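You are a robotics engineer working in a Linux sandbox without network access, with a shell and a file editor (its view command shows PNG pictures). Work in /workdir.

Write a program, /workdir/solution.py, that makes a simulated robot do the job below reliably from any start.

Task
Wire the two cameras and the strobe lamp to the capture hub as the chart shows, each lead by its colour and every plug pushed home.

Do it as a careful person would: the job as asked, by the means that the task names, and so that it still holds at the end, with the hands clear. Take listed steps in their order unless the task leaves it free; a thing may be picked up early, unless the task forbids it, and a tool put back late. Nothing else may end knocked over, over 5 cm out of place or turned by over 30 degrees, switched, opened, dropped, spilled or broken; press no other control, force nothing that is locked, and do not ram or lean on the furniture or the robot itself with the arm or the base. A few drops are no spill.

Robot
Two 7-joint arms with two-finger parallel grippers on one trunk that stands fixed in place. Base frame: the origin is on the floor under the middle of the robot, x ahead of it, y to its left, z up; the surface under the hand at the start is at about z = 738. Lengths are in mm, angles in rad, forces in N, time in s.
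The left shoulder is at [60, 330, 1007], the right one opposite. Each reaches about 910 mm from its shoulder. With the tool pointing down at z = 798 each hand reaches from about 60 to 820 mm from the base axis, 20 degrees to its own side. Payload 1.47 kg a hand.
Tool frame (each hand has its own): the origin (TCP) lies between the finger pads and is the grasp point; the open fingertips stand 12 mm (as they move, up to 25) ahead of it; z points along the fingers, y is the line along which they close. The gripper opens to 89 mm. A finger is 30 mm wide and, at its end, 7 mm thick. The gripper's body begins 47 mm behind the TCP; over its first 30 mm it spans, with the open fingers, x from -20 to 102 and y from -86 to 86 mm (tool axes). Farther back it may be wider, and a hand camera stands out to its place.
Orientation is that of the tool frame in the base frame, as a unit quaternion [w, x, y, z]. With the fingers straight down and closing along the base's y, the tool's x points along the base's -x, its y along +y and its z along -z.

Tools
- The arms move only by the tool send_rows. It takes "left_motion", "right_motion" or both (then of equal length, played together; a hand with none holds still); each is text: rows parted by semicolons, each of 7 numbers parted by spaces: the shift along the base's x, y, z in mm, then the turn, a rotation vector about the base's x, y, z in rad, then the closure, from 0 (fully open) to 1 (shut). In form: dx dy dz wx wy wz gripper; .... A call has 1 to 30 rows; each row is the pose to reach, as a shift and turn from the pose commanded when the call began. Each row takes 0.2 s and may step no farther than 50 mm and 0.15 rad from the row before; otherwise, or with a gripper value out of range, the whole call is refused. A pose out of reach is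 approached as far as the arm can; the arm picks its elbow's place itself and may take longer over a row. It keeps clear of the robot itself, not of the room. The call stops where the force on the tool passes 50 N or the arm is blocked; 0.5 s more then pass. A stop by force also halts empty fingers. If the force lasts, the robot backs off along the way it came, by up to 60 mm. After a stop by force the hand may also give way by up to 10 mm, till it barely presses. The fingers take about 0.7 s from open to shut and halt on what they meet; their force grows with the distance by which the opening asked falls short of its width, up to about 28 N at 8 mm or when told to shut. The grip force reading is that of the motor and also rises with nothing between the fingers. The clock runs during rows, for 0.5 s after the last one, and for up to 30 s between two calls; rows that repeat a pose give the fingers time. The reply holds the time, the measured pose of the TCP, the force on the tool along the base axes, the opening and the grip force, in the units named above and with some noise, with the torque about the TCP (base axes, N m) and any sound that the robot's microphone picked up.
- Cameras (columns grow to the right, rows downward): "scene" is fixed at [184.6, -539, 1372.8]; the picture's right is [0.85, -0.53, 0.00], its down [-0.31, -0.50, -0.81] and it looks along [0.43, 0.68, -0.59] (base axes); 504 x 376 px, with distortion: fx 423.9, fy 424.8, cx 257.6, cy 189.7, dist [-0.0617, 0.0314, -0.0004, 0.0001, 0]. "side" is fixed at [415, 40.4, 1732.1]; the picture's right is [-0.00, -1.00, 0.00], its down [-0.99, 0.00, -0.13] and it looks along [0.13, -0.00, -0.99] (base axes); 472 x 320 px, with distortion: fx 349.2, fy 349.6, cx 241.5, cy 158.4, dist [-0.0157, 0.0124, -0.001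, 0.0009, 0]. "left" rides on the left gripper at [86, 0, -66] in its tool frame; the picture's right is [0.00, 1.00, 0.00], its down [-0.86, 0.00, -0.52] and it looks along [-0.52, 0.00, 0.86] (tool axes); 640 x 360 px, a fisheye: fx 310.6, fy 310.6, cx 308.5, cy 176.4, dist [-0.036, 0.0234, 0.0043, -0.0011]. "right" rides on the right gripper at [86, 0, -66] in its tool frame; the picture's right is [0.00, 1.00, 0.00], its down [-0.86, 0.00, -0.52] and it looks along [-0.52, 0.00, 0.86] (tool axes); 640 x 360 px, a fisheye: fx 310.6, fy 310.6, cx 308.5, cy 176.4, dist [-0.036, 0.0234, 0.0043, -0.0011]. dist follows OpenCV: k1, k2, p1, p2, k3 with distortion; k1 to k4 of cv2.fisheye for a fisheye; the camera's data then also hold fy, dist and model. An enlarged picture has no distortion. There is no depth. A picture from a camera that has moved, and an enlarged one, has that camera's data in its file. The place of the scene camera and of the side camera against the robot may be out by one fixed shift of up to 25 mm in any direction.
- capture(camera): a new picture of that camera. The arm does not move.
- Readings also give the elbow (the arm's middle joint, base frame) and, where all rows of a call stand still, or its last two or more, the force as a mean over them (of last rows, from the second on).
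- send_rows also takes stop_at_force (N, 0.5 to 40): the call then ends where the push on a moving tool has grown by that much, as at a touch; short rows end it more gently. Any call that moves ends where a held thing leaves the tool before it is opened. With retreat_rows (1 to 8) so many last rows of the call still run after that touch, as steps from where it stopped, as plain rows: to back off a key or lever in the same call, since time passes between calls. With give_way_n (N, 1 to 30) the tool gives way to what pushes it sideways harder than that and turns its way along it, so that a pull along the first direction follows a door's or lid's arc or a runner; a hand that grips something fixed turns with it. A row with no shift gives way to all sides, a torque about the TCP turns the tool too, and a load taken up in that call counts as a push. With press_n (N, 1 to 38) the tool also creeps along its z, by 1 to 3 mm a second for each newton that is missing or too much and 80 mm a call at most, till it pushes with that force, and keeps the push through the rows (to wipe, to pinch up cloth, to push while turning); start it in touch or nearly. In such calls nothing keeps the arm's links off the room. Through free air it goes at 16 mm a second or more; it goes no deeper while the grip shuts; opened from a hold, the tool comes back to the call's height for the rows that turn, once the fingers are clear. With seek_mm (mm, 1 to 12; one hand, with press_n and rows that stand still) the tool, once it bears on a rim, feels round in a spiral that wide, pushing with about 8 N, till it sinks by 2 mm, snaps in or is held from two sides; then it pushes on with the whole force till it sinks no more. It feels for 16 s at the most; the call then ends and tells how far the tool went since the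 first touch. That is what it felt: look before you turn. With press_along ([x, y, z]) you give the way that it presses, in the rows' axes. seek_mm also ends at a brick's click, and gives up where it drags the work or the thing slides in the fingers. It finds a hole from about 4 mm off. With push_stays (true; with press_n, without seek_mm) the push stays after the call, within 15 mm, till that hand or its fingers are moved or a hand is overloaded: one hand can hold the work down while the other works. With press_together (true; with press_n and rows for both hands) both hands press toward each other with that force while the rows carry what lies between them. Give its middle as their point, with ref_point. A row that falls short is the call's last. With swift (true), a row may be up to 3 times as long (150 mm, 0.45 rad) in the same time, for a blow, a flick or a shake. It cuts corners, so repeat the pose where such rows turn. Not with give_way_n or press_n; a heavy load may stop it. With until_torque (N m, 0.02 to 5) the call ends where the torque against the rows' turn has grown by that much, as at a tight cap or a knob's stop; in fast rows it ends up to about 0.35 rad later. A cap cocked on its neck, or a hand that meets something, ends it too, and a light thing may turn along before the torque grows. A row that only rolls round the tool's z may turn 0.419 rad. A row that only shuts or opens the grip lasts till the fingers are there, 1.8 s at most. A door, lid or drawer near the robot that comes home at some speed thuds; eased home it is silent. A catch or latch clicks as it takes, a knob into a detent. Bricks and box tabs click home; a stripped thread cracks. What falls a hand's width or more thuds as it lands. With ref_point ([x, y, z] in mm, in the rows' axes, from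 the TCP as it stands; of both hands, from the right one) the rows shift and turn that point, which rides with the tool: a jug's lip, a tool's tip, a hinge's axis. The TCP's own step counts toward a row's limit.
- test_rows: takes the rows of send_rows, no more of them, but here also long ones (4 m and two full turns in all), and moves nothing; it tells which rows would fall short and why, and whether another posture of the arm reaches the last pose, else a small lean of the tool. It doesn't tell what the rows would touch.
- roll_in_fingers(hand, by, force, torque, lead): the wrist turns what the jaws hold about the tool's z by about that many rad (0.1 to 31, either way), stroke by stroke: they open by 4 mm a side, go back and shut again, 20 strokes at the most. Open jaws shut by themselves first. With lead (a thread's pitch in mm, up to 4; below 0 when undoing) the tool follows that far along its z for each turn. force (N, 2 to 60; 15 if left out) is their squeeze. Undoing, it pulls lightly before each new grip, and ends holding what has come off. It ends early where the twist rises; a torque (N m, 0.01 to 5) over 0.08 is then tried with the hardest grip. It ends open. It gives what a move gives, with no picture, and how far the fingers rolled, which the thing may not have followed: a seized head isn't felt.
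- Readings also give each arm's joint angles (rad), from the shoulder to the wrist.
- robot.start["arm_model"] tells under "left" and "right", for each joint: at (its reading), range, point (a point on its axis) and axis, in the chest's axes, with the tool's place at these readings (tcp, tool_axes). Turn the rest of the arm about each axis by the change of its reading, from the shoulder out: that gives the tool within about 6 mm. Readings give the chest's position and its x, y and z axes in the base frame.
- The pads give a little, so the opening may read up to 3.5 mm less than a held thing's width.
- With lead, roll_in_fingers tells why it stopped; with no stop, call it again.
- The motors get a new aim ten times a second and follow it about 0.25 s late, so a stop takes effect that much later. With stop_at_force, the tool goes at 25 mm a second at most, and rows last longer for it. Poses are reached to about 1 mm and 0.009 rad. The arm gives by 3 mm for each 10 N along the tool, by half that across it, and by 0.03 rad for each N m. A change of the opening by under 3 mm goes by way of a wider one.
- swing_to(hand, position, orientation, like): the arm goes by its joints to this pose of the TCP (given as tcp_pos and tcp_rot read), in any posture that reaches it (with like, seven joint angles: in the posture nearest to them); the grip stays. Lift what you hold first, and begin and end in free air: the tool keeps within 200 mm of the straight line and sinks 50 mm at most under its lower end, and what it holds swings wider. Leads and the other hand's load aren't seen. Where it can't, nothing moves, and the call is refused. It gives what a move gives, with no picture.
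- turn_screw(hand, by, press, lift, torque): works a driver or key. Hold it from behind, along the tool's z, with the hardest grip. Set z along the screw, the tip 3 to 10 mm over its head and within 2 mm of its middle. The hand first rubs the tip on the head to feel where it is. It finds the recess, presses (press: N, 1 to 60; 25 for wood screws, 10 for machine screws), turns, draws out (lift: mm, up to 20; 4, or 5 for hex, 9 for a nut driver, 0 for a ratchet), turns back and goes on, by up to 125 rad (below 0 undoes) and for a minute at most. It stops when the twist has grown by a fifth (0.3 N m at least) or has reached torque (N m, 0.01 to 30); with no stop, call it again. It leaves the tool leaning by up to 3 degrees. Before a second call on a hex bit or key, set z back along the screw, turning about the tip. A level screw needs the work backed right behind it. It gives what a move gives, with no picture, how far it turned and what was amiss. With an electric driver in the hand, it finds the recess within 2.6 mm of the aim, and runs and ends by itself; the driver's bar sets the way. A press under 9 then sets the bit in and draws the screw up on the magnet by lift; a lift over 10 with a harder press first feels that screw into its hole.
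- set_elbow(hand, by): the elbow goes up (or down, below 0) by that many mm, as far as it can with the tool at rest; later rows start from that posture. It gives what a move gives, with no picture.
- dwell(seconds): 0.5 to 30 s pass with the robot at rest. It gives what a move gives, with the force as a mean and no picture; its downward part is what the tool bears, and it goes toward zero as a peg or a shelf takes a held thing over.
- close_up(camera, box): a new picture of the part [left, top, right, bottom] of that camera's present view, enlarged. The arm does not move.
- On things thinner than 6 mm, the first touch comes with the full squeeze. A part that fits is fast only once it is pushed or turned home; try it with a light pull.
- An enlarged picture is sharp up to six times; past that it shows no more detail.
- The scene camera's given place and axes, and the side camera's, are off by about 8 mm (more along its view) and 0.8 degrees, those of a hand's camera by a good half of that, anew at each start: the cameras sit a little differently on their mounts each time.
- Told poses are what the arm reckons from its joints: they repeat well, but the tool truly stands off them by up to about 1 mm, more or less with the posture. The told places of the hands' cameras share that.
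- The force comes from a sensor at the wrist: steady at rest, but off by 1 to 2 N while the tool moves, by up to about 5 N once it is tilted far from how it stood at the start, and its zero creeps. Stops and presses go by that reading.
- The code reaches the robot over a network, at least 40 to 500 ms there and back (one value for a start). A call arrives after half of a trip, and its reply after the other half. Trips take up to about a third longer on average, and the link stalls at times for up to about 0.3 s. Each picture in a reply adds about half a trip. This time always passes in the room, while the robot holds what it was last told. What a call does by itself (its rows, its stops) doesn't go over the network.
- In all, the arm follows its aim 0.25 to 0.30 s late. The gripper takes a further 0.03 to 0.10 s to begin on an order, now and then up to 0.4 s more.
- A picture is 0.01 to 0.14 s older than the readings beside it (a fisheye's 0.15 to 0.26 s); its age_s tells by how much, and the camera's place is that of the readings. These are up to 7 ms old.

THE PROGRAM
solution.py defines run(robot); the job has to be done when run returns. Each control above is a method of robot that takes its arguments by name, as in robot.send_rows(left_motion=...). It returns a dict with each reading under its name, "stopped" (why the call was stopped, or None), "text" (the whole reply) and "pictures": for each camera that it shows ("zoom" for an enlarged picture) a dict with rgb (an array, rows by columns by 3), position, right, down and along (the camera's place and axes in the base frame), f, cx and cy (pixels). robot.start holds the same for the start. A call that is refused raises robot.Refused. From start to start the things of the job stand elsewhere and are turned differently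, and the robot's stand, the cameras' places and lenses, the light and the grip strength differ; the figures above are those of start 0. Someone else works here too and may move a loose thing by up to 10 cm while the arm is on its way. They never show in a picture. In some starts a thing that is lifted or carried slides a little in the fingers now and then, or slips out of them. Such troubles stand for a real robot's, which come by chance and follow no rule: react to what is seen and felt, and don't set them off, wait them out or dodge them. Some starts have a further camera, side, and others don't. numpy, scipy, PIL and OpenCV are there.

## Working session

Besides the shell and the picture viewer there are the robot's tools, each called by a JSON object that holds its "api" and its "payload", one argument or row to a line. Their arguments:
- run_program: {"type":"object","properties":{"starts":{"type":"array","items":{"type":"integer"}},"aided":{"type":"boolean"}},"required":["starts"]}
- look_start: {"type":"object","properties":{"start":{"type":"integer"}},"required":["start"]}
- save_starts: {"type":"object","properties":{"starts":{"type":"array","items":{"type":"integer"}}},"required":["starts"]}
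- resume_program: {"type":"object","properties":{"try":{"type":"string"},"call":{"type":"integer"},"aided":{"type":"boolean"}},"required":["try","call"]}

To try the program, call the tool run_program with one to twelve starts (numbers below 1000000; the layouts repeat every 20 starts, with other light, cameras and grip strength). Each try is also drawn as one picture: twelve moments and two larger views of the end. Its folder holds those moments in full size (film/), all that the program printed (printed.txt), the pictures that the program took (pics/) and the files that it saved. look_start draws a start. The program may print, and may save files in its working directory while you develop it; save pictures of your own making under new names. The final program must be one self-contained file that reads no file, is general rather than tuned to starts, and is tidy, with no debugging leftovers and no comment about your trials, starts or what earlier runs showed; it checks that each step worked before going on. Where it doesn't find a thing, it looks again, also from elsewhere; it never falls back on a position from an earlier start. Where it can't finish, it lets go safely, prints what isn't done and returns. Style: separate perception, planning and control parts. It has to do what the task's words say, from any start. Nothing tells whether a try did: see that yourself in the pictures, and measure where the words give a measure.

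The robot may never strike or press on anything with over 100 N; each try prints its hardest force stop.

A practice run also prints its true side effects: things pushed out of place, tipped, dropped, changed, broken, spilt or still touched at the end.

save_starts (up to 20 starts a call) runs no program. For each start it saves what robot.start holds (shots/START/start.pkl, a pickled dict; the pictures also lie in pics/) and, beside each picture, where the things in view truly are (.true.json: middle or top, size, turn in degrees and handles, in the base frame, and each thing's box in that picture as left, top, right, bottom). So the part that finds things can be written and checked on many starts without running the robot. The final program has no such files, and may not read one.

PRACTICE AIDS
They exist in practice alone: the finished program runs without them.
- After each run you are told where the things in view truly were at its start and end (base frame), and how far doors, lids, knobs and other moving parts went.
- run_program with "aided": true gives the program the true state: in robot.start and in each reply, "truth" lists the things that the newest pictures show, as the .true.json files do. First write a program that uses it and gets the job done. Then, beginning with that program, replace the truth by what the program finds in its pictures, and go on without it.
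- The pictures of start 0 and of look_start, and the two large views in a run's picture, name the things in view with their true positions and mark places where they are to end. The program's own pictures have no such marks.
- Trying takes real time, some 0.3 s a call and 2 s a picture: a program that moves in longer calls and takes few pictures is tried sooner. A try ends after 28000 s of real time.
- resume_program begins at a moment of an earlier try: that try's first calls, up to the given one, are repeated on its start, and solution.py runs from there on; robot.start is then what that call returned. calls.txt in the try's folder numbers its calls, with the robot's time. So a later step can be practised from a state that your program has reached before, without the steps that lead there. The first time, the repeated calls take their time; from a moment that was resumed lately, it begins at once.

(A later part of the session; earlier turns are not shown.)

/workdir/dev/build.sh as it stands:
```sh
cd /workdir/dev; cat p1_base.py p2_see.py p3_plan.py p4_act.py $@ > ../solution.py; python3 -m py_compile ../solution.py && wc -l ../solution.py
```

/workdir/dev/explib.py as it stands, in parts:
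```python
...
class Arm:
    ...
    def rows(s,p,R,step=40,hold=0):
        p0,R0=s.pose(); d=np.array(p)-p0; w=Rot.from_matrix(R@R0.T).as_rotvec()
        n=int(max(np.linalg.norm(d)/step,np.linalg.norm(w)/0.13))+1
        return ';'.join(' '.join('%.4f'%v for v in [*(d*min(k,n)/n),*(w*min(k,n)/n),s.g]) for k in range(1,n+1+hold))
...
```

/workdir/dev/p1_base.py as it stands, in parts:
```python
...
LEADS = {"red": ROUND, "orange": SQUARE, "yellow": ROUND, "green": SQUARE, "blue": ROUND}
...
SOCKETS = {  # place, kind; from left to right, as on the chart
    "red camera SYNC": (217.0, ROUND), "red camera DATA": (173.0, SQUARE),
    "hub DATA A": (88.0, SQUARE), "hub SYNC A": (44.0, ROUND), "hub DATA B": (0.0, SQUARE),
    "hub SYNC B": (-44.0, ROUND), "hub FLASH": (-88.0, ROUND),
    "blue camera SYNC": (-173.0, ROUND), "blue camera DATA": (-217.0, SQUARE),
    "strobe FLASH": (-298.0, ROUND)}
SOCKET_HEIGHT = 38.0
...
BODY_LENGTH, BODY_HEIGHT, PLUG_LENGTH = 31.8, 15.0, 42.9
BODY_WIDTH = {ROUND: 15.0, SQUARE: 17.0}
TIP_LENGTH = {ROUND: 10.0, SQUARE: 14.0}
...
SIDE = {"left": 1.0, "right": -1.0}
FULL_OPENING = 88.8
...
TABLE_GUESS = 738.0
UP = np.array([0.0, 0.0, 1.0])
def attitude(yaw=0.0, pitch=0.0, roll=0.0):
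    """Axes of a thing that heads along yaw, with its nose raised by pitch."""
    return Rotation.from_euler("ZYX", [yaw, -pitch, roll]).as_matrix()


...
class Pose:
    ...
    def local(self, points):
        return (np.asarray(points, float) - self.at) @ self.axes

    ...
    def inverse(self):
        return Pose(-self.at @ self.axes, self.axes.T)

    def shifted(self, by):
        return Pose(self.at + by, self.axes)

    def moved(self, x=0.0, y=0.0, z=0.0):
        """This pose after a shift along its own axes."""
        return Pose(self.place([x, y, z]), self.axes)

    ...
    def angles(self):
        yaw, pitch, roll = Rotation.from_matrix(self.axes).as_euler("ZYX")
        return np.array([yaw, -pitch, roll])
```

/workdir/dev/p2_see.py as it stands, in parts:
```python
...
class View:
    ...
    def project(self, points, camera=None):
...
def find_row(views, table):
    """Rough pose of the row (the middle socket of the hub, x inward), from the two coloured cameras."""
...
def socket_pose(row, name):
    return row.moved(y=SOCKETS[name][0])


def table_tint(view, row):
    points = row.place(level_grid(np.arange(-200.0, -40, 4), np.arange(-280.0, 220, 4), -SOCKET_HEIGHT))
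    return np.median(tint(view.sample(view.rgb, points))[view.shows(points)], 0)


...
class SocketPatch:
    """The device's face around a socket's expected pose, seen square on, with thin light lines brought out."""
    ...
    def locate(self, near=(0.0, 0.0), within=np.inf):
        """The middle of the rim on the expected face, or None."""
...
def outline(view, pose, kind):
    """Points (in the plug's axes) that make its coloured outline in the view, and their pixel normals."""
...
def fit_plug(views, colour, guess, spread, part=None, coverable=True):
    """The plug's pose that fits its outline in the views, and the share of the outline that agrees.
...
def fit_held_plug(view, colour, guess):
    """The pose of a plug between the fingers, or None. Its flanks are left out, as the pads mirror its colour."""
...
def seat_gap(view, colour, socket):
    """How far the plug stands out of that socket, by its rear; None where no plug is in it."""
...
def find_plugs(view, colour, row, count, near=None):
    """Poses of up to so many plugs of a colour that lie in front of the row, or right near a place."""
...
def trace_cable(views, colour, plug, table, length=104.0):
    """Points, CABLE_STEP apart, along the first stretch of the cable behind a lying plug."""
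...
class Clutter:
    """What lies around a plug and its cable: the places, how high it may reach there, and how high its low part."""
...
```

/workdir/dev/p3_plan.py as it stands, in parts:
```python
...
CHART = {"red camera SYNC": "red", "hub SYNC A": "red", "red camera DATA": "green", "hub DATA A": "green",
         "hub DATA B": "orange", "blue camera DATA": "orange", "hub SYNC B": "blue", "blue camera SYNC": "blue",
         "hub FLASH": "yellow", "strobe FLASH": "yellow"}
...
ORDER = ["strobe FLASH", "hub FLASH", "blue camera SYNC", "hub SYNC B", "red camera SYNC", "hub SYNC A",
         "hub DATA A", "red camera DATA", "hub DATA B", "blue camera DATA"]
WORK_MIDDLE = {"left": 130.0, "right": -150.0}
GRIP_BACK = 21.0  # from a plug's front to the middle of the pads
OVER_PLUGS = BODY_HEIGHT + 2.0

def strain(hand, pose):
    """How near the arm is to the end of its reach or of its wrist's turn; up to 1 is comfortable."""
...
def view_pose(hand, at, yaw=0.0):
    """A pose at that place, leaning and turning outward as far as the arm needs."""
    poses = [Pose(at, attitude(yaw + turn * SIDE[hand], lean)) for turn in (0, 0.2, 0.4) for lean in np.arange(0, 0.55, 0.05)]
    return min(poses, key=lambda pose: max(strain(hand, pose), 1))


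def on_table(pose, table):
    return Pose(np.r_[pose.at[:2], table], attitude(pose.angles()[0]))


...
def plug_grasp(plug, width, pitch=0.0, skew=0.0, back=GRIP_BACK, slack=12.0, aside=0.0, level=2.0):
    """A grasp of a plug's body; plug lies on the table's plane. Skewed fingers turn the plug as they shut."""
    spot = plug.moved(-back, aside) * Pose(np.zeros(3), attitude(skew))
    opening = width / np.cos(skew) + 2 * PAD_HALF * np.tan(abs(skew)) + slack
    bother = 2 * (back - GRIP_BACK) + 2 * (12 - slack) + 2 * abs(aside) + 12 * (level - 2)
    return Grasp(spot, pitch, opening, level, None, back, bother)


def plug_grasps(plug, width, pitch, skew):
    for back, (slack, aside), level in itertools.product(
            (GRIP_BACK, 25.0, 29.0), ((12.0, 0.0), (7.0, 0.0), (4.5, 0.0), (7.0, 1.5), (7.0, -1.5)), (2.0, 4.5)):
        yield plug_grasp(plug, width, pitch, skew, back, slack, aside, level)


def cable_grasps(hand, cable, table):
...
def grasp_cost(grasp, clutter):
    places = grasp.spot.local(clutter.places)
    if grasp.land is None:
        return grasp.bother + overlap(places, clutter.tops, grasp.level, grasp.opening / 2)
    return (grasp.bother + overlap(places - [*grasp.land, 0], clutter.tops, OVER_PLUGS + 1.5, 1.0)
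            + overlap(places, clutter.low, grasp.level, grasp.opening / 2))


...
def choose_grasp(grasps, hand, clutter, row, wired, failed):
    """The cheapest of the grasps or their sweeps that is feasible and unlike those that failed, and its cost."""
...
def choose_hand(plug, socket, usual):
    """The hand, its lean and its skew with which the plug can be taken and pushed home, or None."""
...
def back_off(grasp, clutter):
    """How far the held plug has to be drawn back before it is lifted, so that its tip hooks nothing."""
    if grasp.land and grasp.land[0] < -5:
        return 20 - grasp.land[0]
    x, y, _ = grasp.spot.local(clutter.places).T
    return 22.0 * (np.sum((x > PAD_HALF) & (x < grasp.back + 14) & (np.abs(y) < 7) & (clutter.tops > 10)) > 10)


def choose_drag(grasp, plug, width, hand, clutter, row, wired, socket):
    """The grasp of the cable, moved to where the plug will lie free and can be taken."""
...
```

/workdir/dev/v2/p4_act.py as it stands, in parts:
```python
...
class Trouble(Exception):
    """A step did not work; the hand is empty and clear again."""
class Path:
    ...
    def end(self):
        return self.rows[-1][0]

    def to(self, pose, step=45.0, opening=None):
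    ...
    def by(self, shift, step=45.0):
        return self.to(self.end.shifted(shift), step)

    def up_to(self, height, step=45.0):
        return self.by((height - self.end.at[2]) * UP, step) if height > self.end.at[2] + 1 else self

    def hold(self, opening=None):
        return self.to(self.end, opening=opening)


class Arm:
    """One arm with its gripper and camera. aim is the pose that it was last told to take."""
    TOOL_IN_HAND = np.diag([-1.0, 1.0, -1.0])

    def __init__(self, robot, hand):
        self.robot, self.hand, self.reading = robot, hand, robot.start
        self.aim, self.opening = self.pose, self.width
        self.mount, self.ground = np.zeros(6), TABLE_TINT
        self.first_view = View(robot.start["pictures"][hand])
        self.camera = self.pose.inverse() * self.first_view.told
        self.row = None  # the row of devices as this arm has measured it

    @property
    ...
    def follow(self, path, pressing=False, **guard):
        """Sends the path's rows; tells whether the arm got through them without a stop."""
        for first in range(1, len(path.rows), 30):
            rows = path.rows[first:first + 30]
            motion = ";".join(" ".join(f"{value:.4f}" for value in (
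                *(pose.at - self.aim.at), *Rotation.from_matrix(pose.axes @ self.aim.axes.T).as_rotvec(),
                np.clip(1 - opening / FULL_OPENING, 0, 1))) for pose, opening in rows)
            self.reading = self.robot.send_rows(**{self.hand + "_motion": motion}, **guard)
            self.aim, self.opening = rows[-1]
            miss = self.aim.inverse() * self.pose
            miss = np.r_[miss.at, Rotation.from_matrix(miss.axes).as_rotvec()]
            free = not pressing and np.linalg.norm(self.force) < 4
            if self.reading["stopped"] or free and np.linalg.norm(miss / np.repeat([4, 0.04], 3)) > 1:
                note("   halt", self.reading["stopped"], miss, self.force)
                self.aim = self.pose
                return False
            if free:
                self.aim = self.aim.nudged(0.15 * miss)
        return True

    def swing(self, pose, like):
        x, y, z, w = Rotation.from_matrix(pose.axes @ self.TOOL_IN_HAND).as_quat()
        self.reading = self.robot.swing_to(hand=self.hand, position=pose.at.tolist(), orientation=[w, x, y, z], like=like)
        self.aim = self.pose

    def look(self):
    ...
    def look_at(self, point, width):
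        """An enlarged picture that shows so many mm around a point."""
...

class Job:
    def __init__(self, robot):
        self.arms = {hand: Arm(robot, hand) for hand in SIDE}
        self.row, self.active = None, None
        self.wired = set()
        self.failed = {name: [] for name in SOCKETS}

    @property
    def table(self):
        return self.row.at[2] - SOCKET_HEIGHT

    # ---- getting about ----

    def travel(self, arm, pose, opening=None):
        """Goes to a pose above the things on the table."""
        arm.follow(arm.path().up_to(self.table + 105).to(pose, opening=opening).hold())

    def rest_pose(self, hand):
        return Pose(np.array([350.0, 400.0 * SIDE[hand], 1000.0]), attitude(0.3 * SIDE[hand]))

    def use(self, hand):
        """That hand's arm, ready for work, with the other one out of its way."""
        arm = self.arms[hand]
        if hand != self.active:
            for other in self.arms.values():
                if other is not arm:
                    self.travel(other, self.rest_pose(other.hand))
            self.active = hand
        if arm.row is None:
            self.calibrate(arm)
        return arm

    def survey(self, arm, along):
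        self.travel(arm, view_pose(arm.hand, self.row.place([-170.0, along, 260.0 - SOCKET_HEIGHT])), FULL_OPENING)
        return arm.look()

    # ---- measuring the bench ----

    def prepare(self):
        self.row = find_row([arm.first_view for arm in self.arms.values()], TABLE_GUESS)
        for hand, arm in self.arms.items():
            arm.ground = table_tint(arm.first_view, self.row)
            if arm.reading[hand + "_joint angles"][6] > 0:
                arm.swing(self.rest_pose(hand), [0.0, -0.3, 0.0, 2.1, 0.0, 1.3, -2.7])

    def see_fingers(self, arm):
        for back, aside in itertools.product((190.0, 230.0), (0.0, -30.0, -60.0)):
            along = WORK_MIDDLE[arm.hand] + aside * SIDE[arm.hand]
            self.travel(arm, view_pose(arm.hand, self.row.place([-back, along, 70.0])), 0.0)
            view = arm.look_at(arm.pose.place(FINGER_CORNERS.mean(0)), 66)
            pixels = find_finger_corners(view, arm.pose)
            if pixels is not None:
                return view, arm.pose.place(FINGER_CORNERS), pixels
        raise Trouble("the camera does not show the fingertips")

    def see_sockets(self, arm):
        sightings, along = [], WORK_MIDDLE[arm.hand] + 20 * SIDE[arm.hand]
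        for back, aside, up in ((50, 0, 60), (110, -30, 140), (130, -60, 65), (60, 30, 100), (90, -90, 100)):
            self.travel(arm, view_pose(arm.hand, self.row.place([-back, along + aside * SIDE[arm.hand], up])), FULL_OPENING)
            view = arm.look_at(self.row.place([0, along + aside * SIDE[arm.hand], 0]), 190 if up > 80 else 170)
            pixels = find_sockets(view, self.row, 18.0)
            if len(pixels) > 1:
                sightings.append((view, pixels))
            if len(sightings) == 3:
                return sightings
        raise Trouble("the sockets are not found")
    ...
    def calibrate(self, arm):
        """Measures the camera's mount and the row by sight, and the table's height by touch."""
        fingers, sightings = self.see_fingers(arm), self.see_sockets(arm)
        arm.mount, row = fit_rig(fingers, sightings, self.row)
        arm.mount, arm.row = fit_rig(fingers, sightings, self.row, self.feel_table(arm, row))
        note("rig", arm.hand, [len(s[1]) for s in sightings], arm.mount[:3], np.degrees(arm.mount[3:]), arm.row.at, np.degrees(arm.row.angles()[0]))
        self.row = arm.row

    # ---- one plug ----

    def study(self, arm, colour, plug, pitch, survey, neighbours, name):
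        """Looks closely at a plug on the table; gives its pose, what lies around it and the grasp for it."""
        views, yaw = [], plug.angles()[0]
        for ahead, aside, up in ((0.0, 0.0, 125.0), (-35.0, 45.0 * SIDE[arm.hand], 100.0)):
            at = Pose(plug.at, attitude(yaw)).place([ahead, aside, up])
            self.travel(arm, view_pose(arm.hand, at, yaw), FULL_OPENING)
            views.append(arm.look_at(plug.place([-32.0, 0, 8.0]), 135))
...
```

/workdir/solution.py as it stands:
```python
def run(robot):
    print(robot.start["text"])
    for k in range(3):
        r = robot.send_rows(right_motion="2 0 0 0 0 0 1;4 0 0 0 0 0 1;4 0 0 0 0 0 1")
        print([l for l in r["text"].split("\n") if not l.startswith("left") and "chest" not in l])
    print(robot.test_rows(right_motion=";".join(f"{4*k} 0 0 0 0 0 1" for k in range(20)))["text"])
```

View /workdir/tmp/m.png

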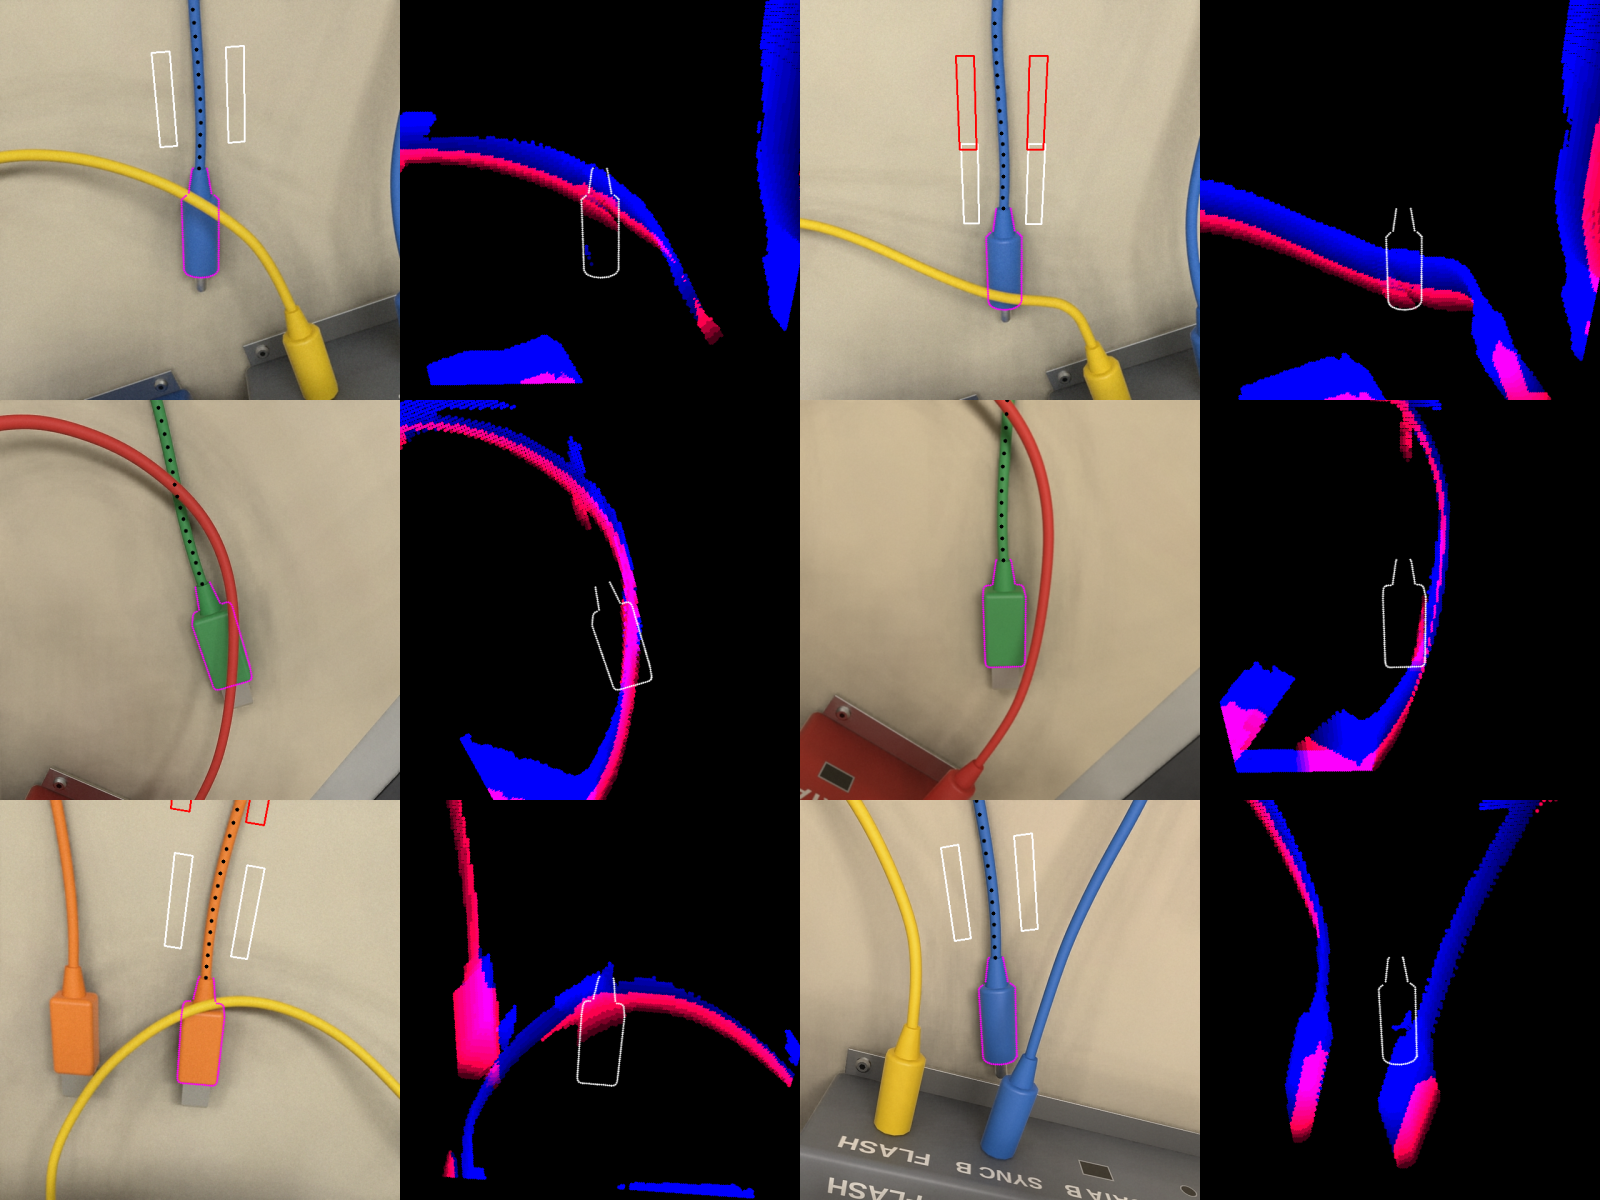

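```bash
cd /workdir/dev; python3 - <<'E'
s=open('p4_act.py').read()
s=s.replace('''    def swing(self, pose, like):
        x, y, z, w = Rotation.from_matrix(pose.axes @ self.TOOL_IN_HAND).as_quat()
        self.reading = self.robot.swing_to(hand=self.hand, position=pose.at.tolist(), orientation=[w, x, y, z], like=like)
        self.aim = self.pose
''','''    def settle_posture(self, pose):
        """Where the joints have wound themselves toward their ends, swings to that pose in a roomy posture."""
        joints = self.reading[self.hand + "_joint angles"]
        if joints[1] < 0 or joints[6] > 0:
            x, y, z, w = Rotation.from_matrix(pose.axes @ self.TOOL_IN_HAND).as_quat()
            try:
                self.reading = self.robot.swing_to(hand=self.hand, position=pose.at.tolist(),
                                                   orientation=[w, x, y, z], like=self.ROOMY_POSTURE)
            except self.robot.Refused as refusal:
                print("the", self.hand, "arm keeps its posture:", refusal)
            note("swing", self.hand, np.array(joints), np.array(self.reading[self.hand + "_joint angles"]))
            self.aim = self.pose
''')
s=s.replace('''    TOOL_IN_HAND = np.diag([-1.0, 1.0, -1.0])
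''','''    TOOL_IN_HAND = np.diag([-1.0, 1.0, -1.0])
    ROOMY_POSTURE = [-1.2, 0.5, 1.3, 2.1, -0.4, 1.2, -2.6]
''')
s=s.replace('''note("   halt", self.reading["stopped"], miss, self.force)''','''note("   halt", str(self.reading["stopped"])[:70], miss, self.force, [l[:150] for l in self.reading["text"].split("\\n") if "reach" in l])''')
i=s.index('class Job:')
s=s[:i]+'''class Job:
    def __init__(self, robot):
        self.arms = {hand: Arm(robot, hand) for hand in SIDE}
        self.row, self.active = None, None
        self.wired, self.home = set(), set()  # sockets that hold their plug; those where it was seen pushed home
        self.failed = []  # grasps that came to nothing

    @property
    def table(self):
        return TABLE_GUESS if self.row is None else self.row.at[2] - SOCKET_HEIGHT

    # ---- getting about ----

    def travel(self, arm, pose, opening=None):
        """Goes to a pose above the things on the table."""
        arm.follow(arm.path().up_to(self.table + 105).to(pose, opening=opening).hold())

    def rest_pose(self, hand):
        return Pose(np.array([450.0, 440.0 * SIDE[hand], 980.0]), attitude(0.7 * SIDE[hand]))

    def use(self, hand):
        """That hand's arm, ready for work, with the other one out of its way."""
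        arm = self.arms[hand]
        if hand != self.active:
            for other in self.arms.values():
                if other is not arm:
                    self.travel(other, self.rest_pose(other.hand))
            self.active = hand
        if arm.row is None and self.row is not None:
            self.calibrate(arm)
        return arm

    def survey(self, arm, along, back=170.0):
        self.travel(arm, view_pose(arm.hand, self.row.place([-back, along, 260.0 - SOCKET_HEIGHT])), FULL_OPENING)
        arm.settle_posture(arm.aim)
        return arm.look()

    # ---- measuring the bench ----

    def prepare(self):
        views = [arm.first_view for arm in self.arms.values()]
        for hand, arm in self.arms.items():
            self.travel(arm, self.rest_pose(hand))
            arm.settle_posture(self.rest_pose(hand))
        row = find_row(views, TABLE_GUESS)
        for ahead, hand in itertools.product((450.0, 550.0), SIDE):
            if row is None:
                arm = self.use(hand)
                self.travel(arm, view_pose(hand, np.array([ahead, 130.0 * SIDE[hand], 1060.0])))
                views.append(arm.look())
                row = find_row(views, TABLE_GUESS)
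        if row is None:
            raise Trouble("the devices are not found")
        self.row = row
        for arm in self.arms.values():
            arm.ground = table_tint(arm.first_view, row)

'''+s[s.index('    def see_fingers'):s.index('    # ---- one plug ----')]+'''    # ---- finding and taking a plug ----

    def find(self, arm, name):
        """The survey that shows the loose plug for that socket, the plug, and the other loose plugs."""
        colour = CHART[name]
        empty = {lead: [other for other in SOCKETS if CHART[other] == lead and other not in self.wired] for lead in LEADS}
        for wanted, (aside, back) in itertools.product((len(empty[colour]), 1), ((0, 170), (-90, 110), (90, 230), (-200, 170))):
            survey = self.survey(arm, WORK_MIDDLE[arm.hand] + aside * SIDE[arm.hand], back)
            loose = {lead: find_plugs(survey, lead, arm.row, len(empty[lead])) for lead in LEADS}
            plugs = sorted(loose[colour], key=lambda plug: -plug.at[1])
            note(name, [(arm.row.local(p.at)[:2].round(), round(np.degrees(p.angles()[0]))) for p in plugs])
            if len(plugs) >= wanted:
                plug = plugs[min(empty[colour].index(name), len(plugs) - 1)]
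                return survey, plug, [(lead, other) for lead in loose for other in loose[lead] if other is not plug]
        raise Trouble(f"no loose {colour} plug is found")

    def study(self, arm, name, plug, survey, neighbours):
        """Looks closely at a plug on the table; gives its pose, what lies around it and the grasp for it."""
        colour, socket = CHART[name], socket_pose(arm.row, name)
        width, views = BODY_WIDTH[LEADS[colour]], []
        _, _, skew = choose_hand(on_table(plug, arm.table), socket, arm.hand) or (None, None, -plug.angles()[0])
        frame = Pose(plug.at, attitude(plug.angles()[0] + skew))
        for places in ([(0, 0, 125)], [(0, 60, 115), (-70, 0, 100), (0, -60, 115)]):
            for place in places:
                self.travel(arm, view_pose(arm.hand, frame.place(place), frame.angles()[0]), FULL_OPENING)
                views.append(arm.look_at(plug.place([-32.0 - 4 * len(views), 0, 8.0]), 135 + 10 * len(views)))
            lift = 0.3 if len(views) == 1 else 2.0
            guesses = find_plugs(views[0], colour, arm.row, 1, plug.place([-BODY_LENGTH / 2, 0, 0])) if lift < 1 else [plug]
            if not guesses:
                raise Trouble(f"the {colour} plug is not where it was seen")
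            plug, share = fit_plug(views, colour, guesses[0], np.array([5, 5, lift, 0.02, 0.04 * lift, 0.2]))
            flat, cable = on_table(plug, arm.table), trace_cable([survey, *views], colour, plug, arm.table)
            clutter = Clutter([survey, *views], colour, plug, cable, arm.table, neighbours)
            hand, pitch, skew = choose_hand(flat, socket, arm.hand) or (None, None, None)
            grasps = [*cable_grasps(arm.hand, cable, arm.table), *(plug_grasps(flat, width, pitch, skew) if hand == arm.hand else ())]
            grasp, cost = choose_grasp(grasps, arm.hand, clutter, arm.row, self.wired, self.failed)
            note(" study", arm.hand, arm.row.local(plug.at) + [0, 0, 38], np.degrees(plug.angles()), round(share, 2), "skew", skew, describe(grasp), cost)
            keep(views[0], clutter, plug, cable, grasp, colour)
            if cost < 15 and share > 0.7:
                break
        if share < 0.45 or grasp is None:
            raise Trouble(f"there is no sure way to take the {colour} plug")
        return flat, clutter, grasp

    def let_go(self, arm, opening):
        arm.follow(arm.path().hold(opening).up_to(self.table + 105, 30))

    def take(self, arm, colour, grasp):
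        """Shuts the fingers on the plug or on its cable."""
        first = grasp.hand(OVER_PLUGS, grasp.land or (0, 0))
        self.travel(arm, first.shifted(45 * UP), 0.0 if grasp.land else grasp.opening)
        path = arm.path().to(first, 20)
        if grasp.land:
            path.to(grasp.hand(OVER_PLUGS), 7).hold(grasp.opening)
        arm.follow(path.to(grasp.hand(), 6).hold(), pressing=True, stop_at_force=6)
        miss = arm.pose.at - grasp.hand().at
        note(" down", miss, arm.force)
        if np.linalg.norm(miss[:2]) > 3 or miss[2] + grasp.level > 6.5:
            self.let_go(arm, arm.opening if miss[2] < 8 else arm.width)
            raise Trouble(f"the fingers met something beside the {colour} plug")
        arm.follow(arm.path().hold(0.0), pressing=True)
        note(" closed", arm.width, arm.force)
        width = BODY_WIDTH[LEADS[colour]]
        if not (abs(arm.width - width) < 1.2 if grasp.back else 1.5 < arm.width < width + 1.2):
            self.let_go(arm, grasp.opening)
            raise Trouble(f"the fingers did not shut on the {colour} lead alone")

    def drag(self, arm, grasp, goal):
        """Draws the held cable along the table."""
        path = arm.path().by(3 * UP).to(goal.hand(5.0), 15).to(goal.hand(2.0)).hold()
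        arm.follow(path, stop_at_force=5)
        note(" dragged", arm.row.local(goal.spot.at), arm.pose.at - goal.hand().at, arm.width)
        self.let_go(arm, grasp.opening)

    # ---- plugging in ----

    def put_back(self, arm, path):
        """Takes the held plug back along the path by which it came, and leaves it on the table."""
        reached = np.argmin([np.linalg.norm(pose.at - arm.pose.at) for pose, _ in path.rows])
        back = arm.path()
        for pose, _ in path.rows[reached::-1]:
            back.to(pose)
        arm.follow(back.hold(), pressing=True, stop_at_force=20)
        self.let_go(arm, arm.width + 6)

    def check_hold(self, arm):
        if arm.width < 10:
            self.let_go(arm, 20.0)
            raise Trouble("the plug slipped out of the fingers")

    def carry(self, arm, back, goal):
        """Draws the held plug back, carries it over the seated ones to the hand's goal, and gives that path."""
        path = arm.path().by(2 * UP).by(-back * attitude(arm.aim.angles()[0])[:, 0], 15)
        ends = sorted(arm.row.local([path.end.at, goal.at])[:, 1])
        over = any(ends[0] - 30 < SOCKETS[name][0] < ends[1] + 30 for name in self.wired)
        height = max(goal.at[2], self.table + (83 if over else 60))
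        path.up_to(height, 20).to(goal.shifted((height - goal.at[2]) * UP), 25).to(goal, 15).hold()
        arrived = arm.follow(path, stop_at_force=5)
        note(" carried", back, arrived, arm.width, arm.force, np.array(arm.reading[arm.hand + "_joint angles"]))
        self.check_hold(arm)
        if not arrived and np.linalg.norm(arm.pose.at - goal.at) > 8:
            self.put_back(arm, path)
            raise Trouble("the lead snagged")
        return path

    def aim_plug(self, arm, colour, socket, held):
        """The socket's pose and the plug's pose in the hand, as the camera shows them from before the socket."""
        def look():
            view = arm.look_at(arm.pose.place(held.place([-12.0, 0, 0])), 72)
            return view, fit_held_plug(view, colour, arm.pose * held), arm.pose

        kind, before = LEADS[colour], arm.aim
        view, plug, hand = look()
        centre = SocketPatch(view, socket, kind, 4.0).locate()
        if plug is None:  # it may not stand out against its camera
            arm.follow(arm.path().by(25 * UP).by(40 * socket.axes[:, 1]).hold())
            _, plug, hand = look()
            arm.follow(arm.path().by(-40 * socket.axes[:, 1]).to(before, 15).hold())
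        self.check_hold(arm)
        note(" held", held.at, plug and (hand.inverse() * plug).at, plug and np.degrees((hand.inverse() * plug).angles()), "socket", None if centre is None else socket.local(centre))
        if plug is not None:
            seen = hand.inverse() * plug
            held = Pose(seen.place([TIP_LENGTH[kind], 0, 0]), attitude(0, seen.angles()[1])).moved(-TIP_LENGTH[kind])
        return socket if centre is None else Pose(centre, socket.axes), held

    def enter(self, arm, colour, socket, held):
        """Brings the held plug's tip into the socket; gives the hand's pose with the plug home, or None."""
        tip, ahead = TIP_LENGTH[LEADS[colour]], socket.axes[:, 0]
        for attempt in range(3):
            target, held = self.aim_plug(arm, colour, socket, held)
            seat = target * held.inverse()
            if strain(arm.hand, seat) > 1.015:
                return None

            def gap():
                return (seat.at - arm.pose.at) @ ahead

            path = arm.path().to(seat.shifted(-(tip + 3) * ahead), 10).hold().to(seat.shifted(ahead), 2.0)
            arm.follow(path, pressing=True, stop_at_force=14)
            note(" guarded", -target.local((arm.pose * held).at), arm.force, "snap" in arm.reading["text"])
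            if attempt and gap() > tip - 3.5 and arm.width > 10:
                arm.follow(arm.path().hold(), pressing=True, press_n=14, seek_mm=4, press_along=ahead.tolist())
                arm.aim = arm.pose
                note(" sought", -target.local((arm.pose * held).at), arm.force, arm.reading["text"][-300:])
            self.check_hold(arm)
            if gap() < tip - 3.5:
                return seat
            arm.follow(arm.path().by(-(tip + 10 - gap()) * ahead, 10).hold())
        return None

    def push_home(self, arm, seat, socket, width):
        """Pushes past the seat by what the arm gives, lets go and rises; tells whether the plug snapped in."""
        ahead, heard = socket.axes[:, 0], arm.reading["text"]
        arm.follow(arm.path().by(((seat.at - arm.aim.at) @ ahead + 8) * ahead, 3).hold(), pressing=True)
        heard += arm.reading["text"]
        note(" pushed", (seat.at - arm.pose.at) @ ahead, arm.force, "snap" in heard)
        arm.follow(arm.path().by(-7 * ahead).hold(width + 8).by(-2 * ahead).up_to(self.table + 105, 30))
        return "snap" in heard

    def wire(self, name):
        """Puts a plug of the right colour into that socket, or else draws it to a better place on the table."""
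        colour = CHART[name]
        width = BODY_WIDTH[LEADS[colour]]
        arm = self.use("left" if colour in ("red", "green") else "right")
        survey, plug, neighbours = self.find(arm, name)
        choice = choose_hand(on_table(plug, arm.table), socket_pose(arm.row, name), arm.hand)
        arm = self.use(choice[0] if choice else "left" if plug.at[1] > 0 else "right")
        socket = socket_pose(arm.row, name)
        plug, clutter, grasp = self.study(arm, name, plug, survey, neighbours)
        self.failed.append(grasp)
        self.take(arm, colour, grasp)
        if not grasp.back:
            return self.drag(arm, grasp, choose_drag(grasp, plug, width, arm.hand, clutter, arm.row, self.wired, socket))
        before = socket.moved(-TIP_LENGTH[LEADS[colour]] - 10) * grasp.held().inverse()
        path = self.carry(arm, back_off(grasp, clutter), before)
        seat = self.enter(arm, colour, socket, grasp.held())
        if seat is None:
            self.put_back(arm, path)
            raise Trouble(f"the plug did not enter {name}")
        self.failed.clear()
        self.wired.add(name)
        if not self.push_home(arm, seat, socket, width):
            self.inspect(name)

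    # ---- checking ----

    def push_again(self, arm, name, gap):
        """Takes a plug that stands out of its socket and pushes it home."""
        socket, width = socket_pose(arm.row, name), BODY_WIDTH[SOCKETS[name][1]]
        seats = [plug_grasp(socket.moved(z=-BODY_HEIGHT / 2), width, pitch, level=0.0).hand() for pitch in np.arange(0, 0.4, 0.05)]
        seat = min(seats, key=lambda pose: max(strain(arm.hand, pose), 0.985))
        grip = seat.shifted(-gap * socket.axes[:, 0])
        self.travel(arm, grip.shifted(45 * UP), width + 14)
        arm.follow(arm.path().to(grip, 10).hold(), stop_at_force=6)
        if np.linalg.norm(arm.pose.at - grip.at) > 4:
            return self.let_go(arm, width + 14)
        arm.follow(arm.path().hold(0.0), pressing=True)
        self.push_home(arm, seat, socket, width)

    def inspect(self, name):
        """Looks whether that socket's plug is home, and pushes it again where it is not."""
        arm = self.use("left" if SOCKETS[name][0] > 20 else "right")
        socket, gap = socket_pose(arm.row, name), None
        self.home.discard(name)
        for aside in (0.0, 30.0, -30.0):
            self.travel(arm, view_pose(arm.hand, socket.place([0, aside, 100])), FULL_OPENING)
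            gap = seat_gap(arm.look_at(socket.place([-28, 0, 0]), 80), CHART[name], socket)
            note("inspect", name, gap)
            if gap is not None and gap < 2:
                return self.home.add(name)
            if gap is not None:
                self.push_again(arm, name, gap)
        if gap is None:
            self.wired.discard(name)

    # ---- the whole job ----

    def work(self):
        self.prepare()
        for _ in range(4):
            for name in ORDER:
                for _ in range(5):
                    try:
                        if name not in self.wired:
                            self.wire(name)
                    except Trouble as trouble:
                        note("TROUBLE", name, trouble)
                        print(f"{name}: {trouble}")
            for name in reversed(SOCKETS):
                if name in self.wired:
                    self.inspect(name)
            if len(self.home) == len(SOCKETS):
                return

    def withdraw(self):
        for hand, arm in self.arms.items():
            self.let_go(arm, max(arm.width, 30.0))
            self.travel(arm, self.rest_pose(hand), FULL_OPENING)


def run(robot):
    job = Job(robot)
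    try:
        job.work()
    except (Trouble, robot.Refused) as trouble:
        print("stopped:", trouble)
    job.withdraw()
    undone = [name for name in SOCKETS if name not in job.home]
    print("not done: " + ", ".join(undone) if undone else "all ten plugs are home")
'''
open('p4_act.py','w').write(s)
p=open('p3_plan.py').read()
p=p.replace("OVER_PLUGS = BODY_HEIGHT + 2.0","OVER_PLUGS = BODY_HEIGHT + 3.0").replace("clutter.tops, OVER_PLUGS + 1.5, 1.0)","clutter.tops, OVER_PLUGS, 1.0)")
open('p3_plan.py','w').write(p)
E
cat > dbg.py <<'E'


np.set_printoptions(suppress=True, precision=1, linewidth=250)
_N = [0]


def note(*words):
    with open("log.txt", "a") as f:
        print(*[round(float(w), 2) if isinstance(w, float) else w for w in words], file=f)


def describe(g):
    return g and f"back {g.back} p {g.pitch:.2f} open {g.opening:.0f} lev {g.level} land {g.land and np.round(g.land)}"


def keep(view, cl, plug, cable, g, colour):
    im = np.uint8(view.rgb).copy()
    im2 = np.zeros_like(im)
    for u, a, b in zip(view.project(cl.places + 7 * UP), cl.tops, cl.low):
        cv2.circle(im2, tuple(map(int, u)), 3, (int(b * 18), 0, int(a * 5.5)), -1)
    for i in (im, im2):
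        for u in view.project(np.vstack([cable, plug.place(outline(view, plug, LEADS[colour])[0])])):
            cv2.circle(i, tuple(map(int, u)), 2, (255, 255, 255), -1)
        for sh, h, col in ([((0, 0), g.opening / 2, (255, 255, 255))] + ([(g.land, 0, (0, 255, 255))] if g.land else [])) if g else []:
            for s in (-1, 1):
                cv2.polylines(i, [np.int32(view.project(g.spot.moved(*sh).place([[-16, s * h, 2], [16, s * h, 2], [16, s * (h + 6.5), 2], [-16, s * (h + 6.5), 2]])))], True, col, 2)
    _N[0] += 1
    cv2.imwrite(f"clutter{_N[0]:02d}_{colour}.png", cv2.resize(np.hstack([im, im2])[..., ::-1], None, fx=0.5, fy=0.5, interpolation=cv2.INTER_AREA))
E
sh build.sh dbg.py; python3 -m pyflakes ../solution.py 2>/dev/null | head
```

```text
1199 ../solution.py
```

{"api": "run_program", "payload": {
  "starts": [0,3,4,10]
}}

```text
start 0: the program crashed; ended at 36 s after 20 calls; force stops 0; side effects: none; picture: runs/014_start0/film.png
truly, at the start (base frame, mm): red lead middle [475.0, 135.0, 743.0]; red plug middle [568.0, 175.0, 747.0], turned -82.0 degrees; red plug middle [576.0, 124.0, 747.0], turned -82.0 degrees; green lead middle [432.0, 259.0, 743.0]; green plug middle [534.0, 279.0, 747.0], turned -94.0 degrees; green plug middle [530.0, 227.0, 747.0], turned -94.0 degrees; blue lead middle [457.0, 49.0, 747.0]; blue plug middle [549.0, 77.0, 748.0], turned 113.0 degrees; blue plug middle [528.0, -8.0, 747.0], turned 47.0 degrees; orange lead middle [474.0, -195.0, 743.0]; orange plug middle [559.0, -137.0, 747.0], turned -70.0 degrees; orange plug middle [576.0, -186.0, 747.0], turned -70.0 degrees; yellow lead middle [501.0, -51.0, 743.0]; yellow plug middle [600.0, -32.0, 747.0], turned -94.0 degrees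; yellow plug middle [597.0, -84.0, 747.0], turned -95.0 degrees; marker block middle [564.0, 455.0, 752.0], turned -96.0 degrees
truly, at the end (base frame, mm): red lead middle [475.0, 135.0, 743.0]; red plug middle [568.0, 175.0, 747.0], turned -82.0 degrees; red plug middle [576.0, 124.0, 747.0], turned -82.0 degrees; green lead middle [432.0, 259.0, 743.0]; green plug middle [534.0, 279.0, 747.0], turned -94.0 degrees; green plug middle [530.0, 227.0, 747.0], turned -94.0 degrees; blue lead middle [457.0, 49.0, 747.0]; blue plug middle [549.0, 77.0, 748.0], turned 113.0 degrees; blue plug middle [528.0, -8.0, 747.0], turned 47.0 degrees; orange lead middle [474.0, -195.0, 743.0]; orange plug middle [559.0, -137.0, 747.0], turned -70.0 degrees; orange plug middle [576.0, -186.0, 747.0], turned -70.0 degrees; yellow lead middle [501.0, -51.0, 743.0]; yellow plug middle [600.0, -32.0, 747.0], turned -94.0 degrees; yellow plug middle [597.0, -84.0, 747.0], turned -95.0 degrees; marker block middle [564.0, 455.0, 752.0], turned -96.0 degrees
Traceback (most recent call last):
  File "solution.py", line 1166, in run
    job.work()
    ~~~~~~~~^^
  File "solution.py", line 1147, in work
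    self.wire(name)
    ~~~~~~~~~^^^^^^
  File "solution.py", line 1087, in wire
    survey, plug, neighbours = self.find(arm, name)
                               ~~~~~~~~~^^^^^^^^^^^
  File "solution.py", line 931, in find
    loose = {lead: find_plugs(survey, lead, arm.row, len(empty[lead])) for lead in LEADS}
                   ~~~~~~~~~~^^^^^^^^^^^^^^^^^^^^^^^^^^^^^^^^^^^^^^^^^
  File "solution.py", line 450, in find_plugs
    own, others = view.sample(view.colour(colour), points), view.sample(view.other_colours(colour), points)
                                                                        ~~~~~~~~~~~~~~~~~~^^^^^^^^
  File "solution.py", line 160, in other_colours
    return cv2.morphologyEx(others, cv2.MORPH_OPEN, np.ones((2, 2) if self.fisheye else (5, 5)))
                                                                      ^^^^^^^^^^^^
ValueError: The truth value of an array with more than one element is ambiguous. Use a.any() or a.all()

start 3: the program crashed; ended at 38 s after 24 calls; force stops 0; side effects: none; picture: runs/014_start3/film.png
truly, at the start (base frame, mm): red lead middle [492.0, 138.0, 743.0]; red plug middle [591.0, 156.0, 747.0], turned -95.0 degrees; red plug middle [587.0, 104.0, 747.0], turned -95.0 degrees; green lead middle [553.0, 316.0, 743.0]; green plug middle [654.0, 295.0, 747.0], turned -116.0 degrees; green plug middle [631.0, 248.0, 747.0], turned -116.0 degrees; blue lead middle [548.0, 19.0, 743.0]; blue plug middle [640.0, 60.0, 747.0], turned -81.0 degrees; blue plug middle [648.0, 9.0, 747.0], turned -81.0 degrees; orange lead middle [550.0, -198.0, 743.0]; orange plug middle [653.0, -191.0, 747.0], turned -101.0 degrees; orange plug middle [643.0, -242.0, 747.0], turned -101.0 degrees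; yellow lead middle [537.0, -104.0, 747.0]; yellow plug middle [633.0, -79.0, 747.0], turned 112.0 degrees; yellow plug middle [621.0, -126.0, 748.0], turned 65.0 degrees
truly, at the end (base frame, mm): red lead middle [492.0, 138.0, 743.0]; red plug middle [591.0, 156.0, 747.0], turned -95.0 degrees; red plug middle [587.0, 104.0, 747.0], turned -95.0 degrees; green lead middle [553.0, 316.0, 743.0]; green plug middle [654.0, 295.0, 747.0], turned -116.0 degrees; green plug middle [631.0, 248.0, 747.0], turned -116.0 degrees; blue lead middle [548.0, 19.0, 743.0]; blue plug middle [640.0, 60.0, 747.0], turned -81.0 degrees; blue plug middle [648.0, 9.0, 747.0], turned -81.0 degrees; orange lead middle [550.0, -198.0, 743.0]; orange plug middle [653.0, -191.0, 747.0], turned -101.0 degrees; orange plug middle [643.0, -242.0, 747.0], turned -101.0 degrees; yellow lead middle [537.0, -104.0, 747.0]; yellow plug middle [633.0, -79.0, 747.0], turned 112.0 degrees; yellow plug middle [621.0, -126.0, 748.0], turned 65.0 degrees; marker block middle [559.0, 555.0, 752.0], turned -6.0 degrees
Traceback (most recent call last):
  File "solution.py", line 1166, in run
    job.work()
    ~~~~~~~~^^
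  File "solution.py", line 1147, in work
    self.wire(name)
    ~~~~~~~~~^^^^^^
  File "solution.py", line 1087, in wire
    survey, plug, neighbours = self.find(arm, name)
                               ~~~~~~~~~^^^^^^^^^^^
  File "solution.py", line 931, in find
    loose = {lead: find_plugs(survey, lead, arm.row, len(empty[lead])) for lead in LEADS}
                   ~~~~~~~~~~^^^^^^^^^^^^^^^^^^^^^^^^^^^^^^^^^^^^^^^^^
  File "solution.py", line 450, in find_plugs
    own, others = view.sample(view.colour(colour), points), view.sample(view.other_colours(colour), points)
                                                                        ~~~~~~~~~~~~~~~~~~^^^^^^^^
  File "solution.py", line 160, in other_colours
    return cv2.morphologyEx(others, cv2.MORPH_OPEN, np.ones((2, 2) if self.fisheye else (5, 5)))
                                                                      ^^^^^^^^^^^^
ValueError: The truth value of an array with more than one element is ambiguous. Use a.any() or a.all()

start 4: the program crashed; ended at 37 s after 20 calls; force stops 0; side effects: none; picture: runs/014_start4/film.png
truly, at the start (base frame, mm): red lead middle [541.0, -14.0, 743.0]; red plug middle [641.0, 5.0, 747.0], turned -93.0 degrees; red plug middle [637.0, -46.0, 747.0], turned -94.0 degrees; green lead middle [498.0, 72.0, 743.0]; green plug middle [593.0, 112.0, 747.0], turned -77.0 degrees; green plug middle [600.0, 65.0, 747.0], turned -82.0 degrees; blue lead middle [546.0, -137.0, 743.0]; blue plug middle [638.0, -94.0, 747.0], turned -79.0 degrees; blue plug middle [647.0, -145.0, 747.0], turned -79.0 degrees; orange lead middle [502.0, -361.0, 743.0]; orange plug middle [599.0, -325.0, 747.0], turned -84.0 degrees; orange plug middle [604.0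, -377.0, 747.0], turned -84.0 degrees; yellow lead middle [513.0, -257.0, 743.0]; yellow plug middle [599.0, -203.0, 747.0], turned -73.0 degrees; yellow plug middle [614.0, -252.0, 747.0], turned -73.0 degrees
truly, at the end (base frame, mm): red lead middle [541.0, -14.0, 743.0]; red plug middle [641.0, 5.0, 747.0], turned -93.0 degrees; red plug middle [637.0, -46.0, 747.0], turned -94.0 degrees; green lead middle [498.0, 72.0, 743.0]; green plug middle [593.0, 112.0, 747.0], turned -77.0 degrees; green plug middle [600.0, 65.0, 747.0], turned -82.0 degrees; blue lead middle [546.0, -137.0, 743.0]; blue plug middle [638.0, -94.0, 747.0], turned -79.0 degrees; blue plug middle [647.0, -145.0, 747.0], turned -79.0 degrees; orange lead middle [502.0, -361.0, 743.0]; orange plug middle [599.0, -325.0, 747.0], turned -84.0 degrees; orange plug middle [604.0, -377.0, 747.0], turned -84.0 degrees; yellow lead middle [513.0, -257.0, 743.0]; yellow plug middle [599.0, -203.0, 747.0], turned -73.0 degrees; yellow plug middle [614.0, -252.0, 747.0], turned -73.0 degrees; marker block middle [559.0, 405.0, 752.0], turned -6.0 degrees
Traceback (most recent call last):
  File "solution.py", line 1166, in run
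    job.work()
    ~~~~~~~~^^
  File "solution.py", line 1147, in work
    self.wire(name)
    ~~~~~~~~~^^^^^^
  File "solution.py", line 1087, in wire
    survey, plug, neighbours = self.find(arm, name)
                               ~~~~~~~~~^^^^^^^^^^^
  File "solution.py", line 931, in find
    loose = {lead: find_plugs(survey, lead, arm.row, len(empty[lead])) for lead in LEADS}
                   ~~~~~~~~~~^^^^^^^^^^^^^^^^^^^^^^^^^^^^^^^^^^^^^^^^^
  File "solution.py", line 450, in find_plugs
    own, others = view.sample(view.colour(colour), points), view.sample(view.other_colours(colour), points)
                                                                        ~~~~~~~~~~~~~~~~~~^^^^^^^^
  File "solution.py", line 160, in other_colours
    return cv2.morphologyEx(others, cv2.MORPH_OPEN, np.ones((2, 2) if self.fisheye else (5, 5)))
                                                                      ^^^^^^^^^^^^
ValueError: The truth value of an array with more than one element is ambiguous. Use a.any() or a.all()

start 10: the program crashed; ended at 33 s after 20 calls; force stops 0; side effects: none; picture: runs/014_start10/film.png
truly, at the start (base frame, mm): red lead middle [440.0, 139.0, 743.0]; red plug middle [533.0, 179.0, 747.0], turned -81.0 degrees; red plug middle [541.0, 128.0, 747.0], turned -81.0 degrees; green lead middle [415.0, 271.0, 743.0]; green plug middle [518.0, 275.0, 747.0], turned -102.0 degrees; green plug middle [507.0, 225.0, 747.0], turned -102.0 degrees; blue lead middle [409.0, 21.0, 743.0]; blue plug middle [506.0, 48.0, 747.0], turned -89.0 degrees; blue plug middle [507.0, -3.0, 747.0], turned -89.0 degrees; orange lead middle [402.0, -169.0, 743.0]; orange plug middle [504.0, -151.0, 747.0], turned -95.0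 degrees; orange plug middle [500.0, -203.0, 747.0], turned -95.0 degrees; yellow lead middle [452.0, -61.0, 743.0]; yellow plug middle [553.0, -54.0, 747.0], turned -101.0 degrees; yellow plug middle [543.0, -105.0, 747.0], turned -101.0 degrees; marker block middle [514.0, 455.0, 752.0], turned -96.0 degrees
truly, at the end (base frame, mm): red lead middle [440.0, 139.0, 743.0]; red plug middle [533.0, 179.0, 747.0], turned -81.0 degrees; red plug middle [541.0, 128.0, 747.0], turned -81.0 degrees; green lead middle [415.0, 271.0, 743.0]; green plug middle [518.0, 275.0, 747.0], turned -102.0 degrees; green plug middle [507.0, 225.0, 747.0], turned -102.0 degrees; blue lead middle [409.0, 21.0, 743.0]; blue plug middle [506.0, 48.0, 747.0], turned -89.0 degrees; blue plug middle [507.0, -3.0, 747.0], turned -89.0 degrees; orange lead middle [402.0, -169.0, 743.0]; orange plug middle [504.0, -151.0, 747.0], turned -95.0 degrees; orange plug middle [500.0, -203.0, 747.0], turned -95.0 degrees; yellow lead middle [452.0, -61.0, 743.0]; yellow plug middle [553.0, -54.0, 747.0], turned -101.0 degrees; yellow plug middle [543.0, -105.0, 747.0], turned -101.0 degrees; marker block middle [514.0, 455.0, 752.0], turned -96.0 degrees
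Traceback (most recent call last):
  File "solution.py", line 1166, in run
    job.work()
    ~~~~~~~~^^
  File "solution.py", line 1147, in work
    self.wire(name)
    ~~~~~~~~~^^^^^^
  File "solution.py", line 1087, in wire
    survey, plug, neighbours = self.find(arm, name)
                               ~~~~~~~~~^^^^^^^^^^^
  File "solution.py", line 931, in find
    loose = {lead: find_plugs(survey, lead, arm.row, len(empty[lead])) for lead in LEADS}
                   ~~~~~~~~~~^^^^^^^^^^^^^^^^^^^^^^^^^^^^^^^^^^^^^^^^^
  File "solution.py", line 450, in find_plugs
    own, others = view.sample(view.colour(colour), points), view.sample(view.other_colours(colour), points)
                                                                        ~~~~~~~~~~~~~~~~~~^^^^^^^^
  File "solution.py", line 160, in other_colours
    return cv2.morphologyEx(others, cv2.MORPH_OPEN, np.ones((2, 2) if self.fisheye else (5, 5)))
                                                                      ^^^^^^^^^^^^
ValueError: The truth value of an array with more than one element is ambiguous. Use a.any() or a.all()
```

```bash
cd /workdir/dev; sed -i 's/np.ones((2, 2) if self.fisheye else (5, 5))/np.ones((5, 5) if self.fisheye is None else (2, 2))/' p2_see.py; sh build.sh dbg.py; cat ../runs/014_start4/log.txt
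```

```text
1199 ../solution.py
swing left [ 0.2 -0.2 -0.5  2.2 -0.1  1.1 -2.6] [-1.9  0.9  2.   2.2 -0.8  1.5 -2. ]
swing right [ 1.2 -0.8 -1.2  2.2 -0.8  1.4 -2.1] [-1.9  0.9  2.   2.2 -0.8  1.5 -2. ]
table right [ 666.6 -220.5  740.7] 740.17 [-1.2 -0.7  3.1]
rig right [2, 3, 3] [-1.3 -2.8  8.3] [-0.1  0.1 -0.1] [718.3 -70.5 778.2] 0.2
```

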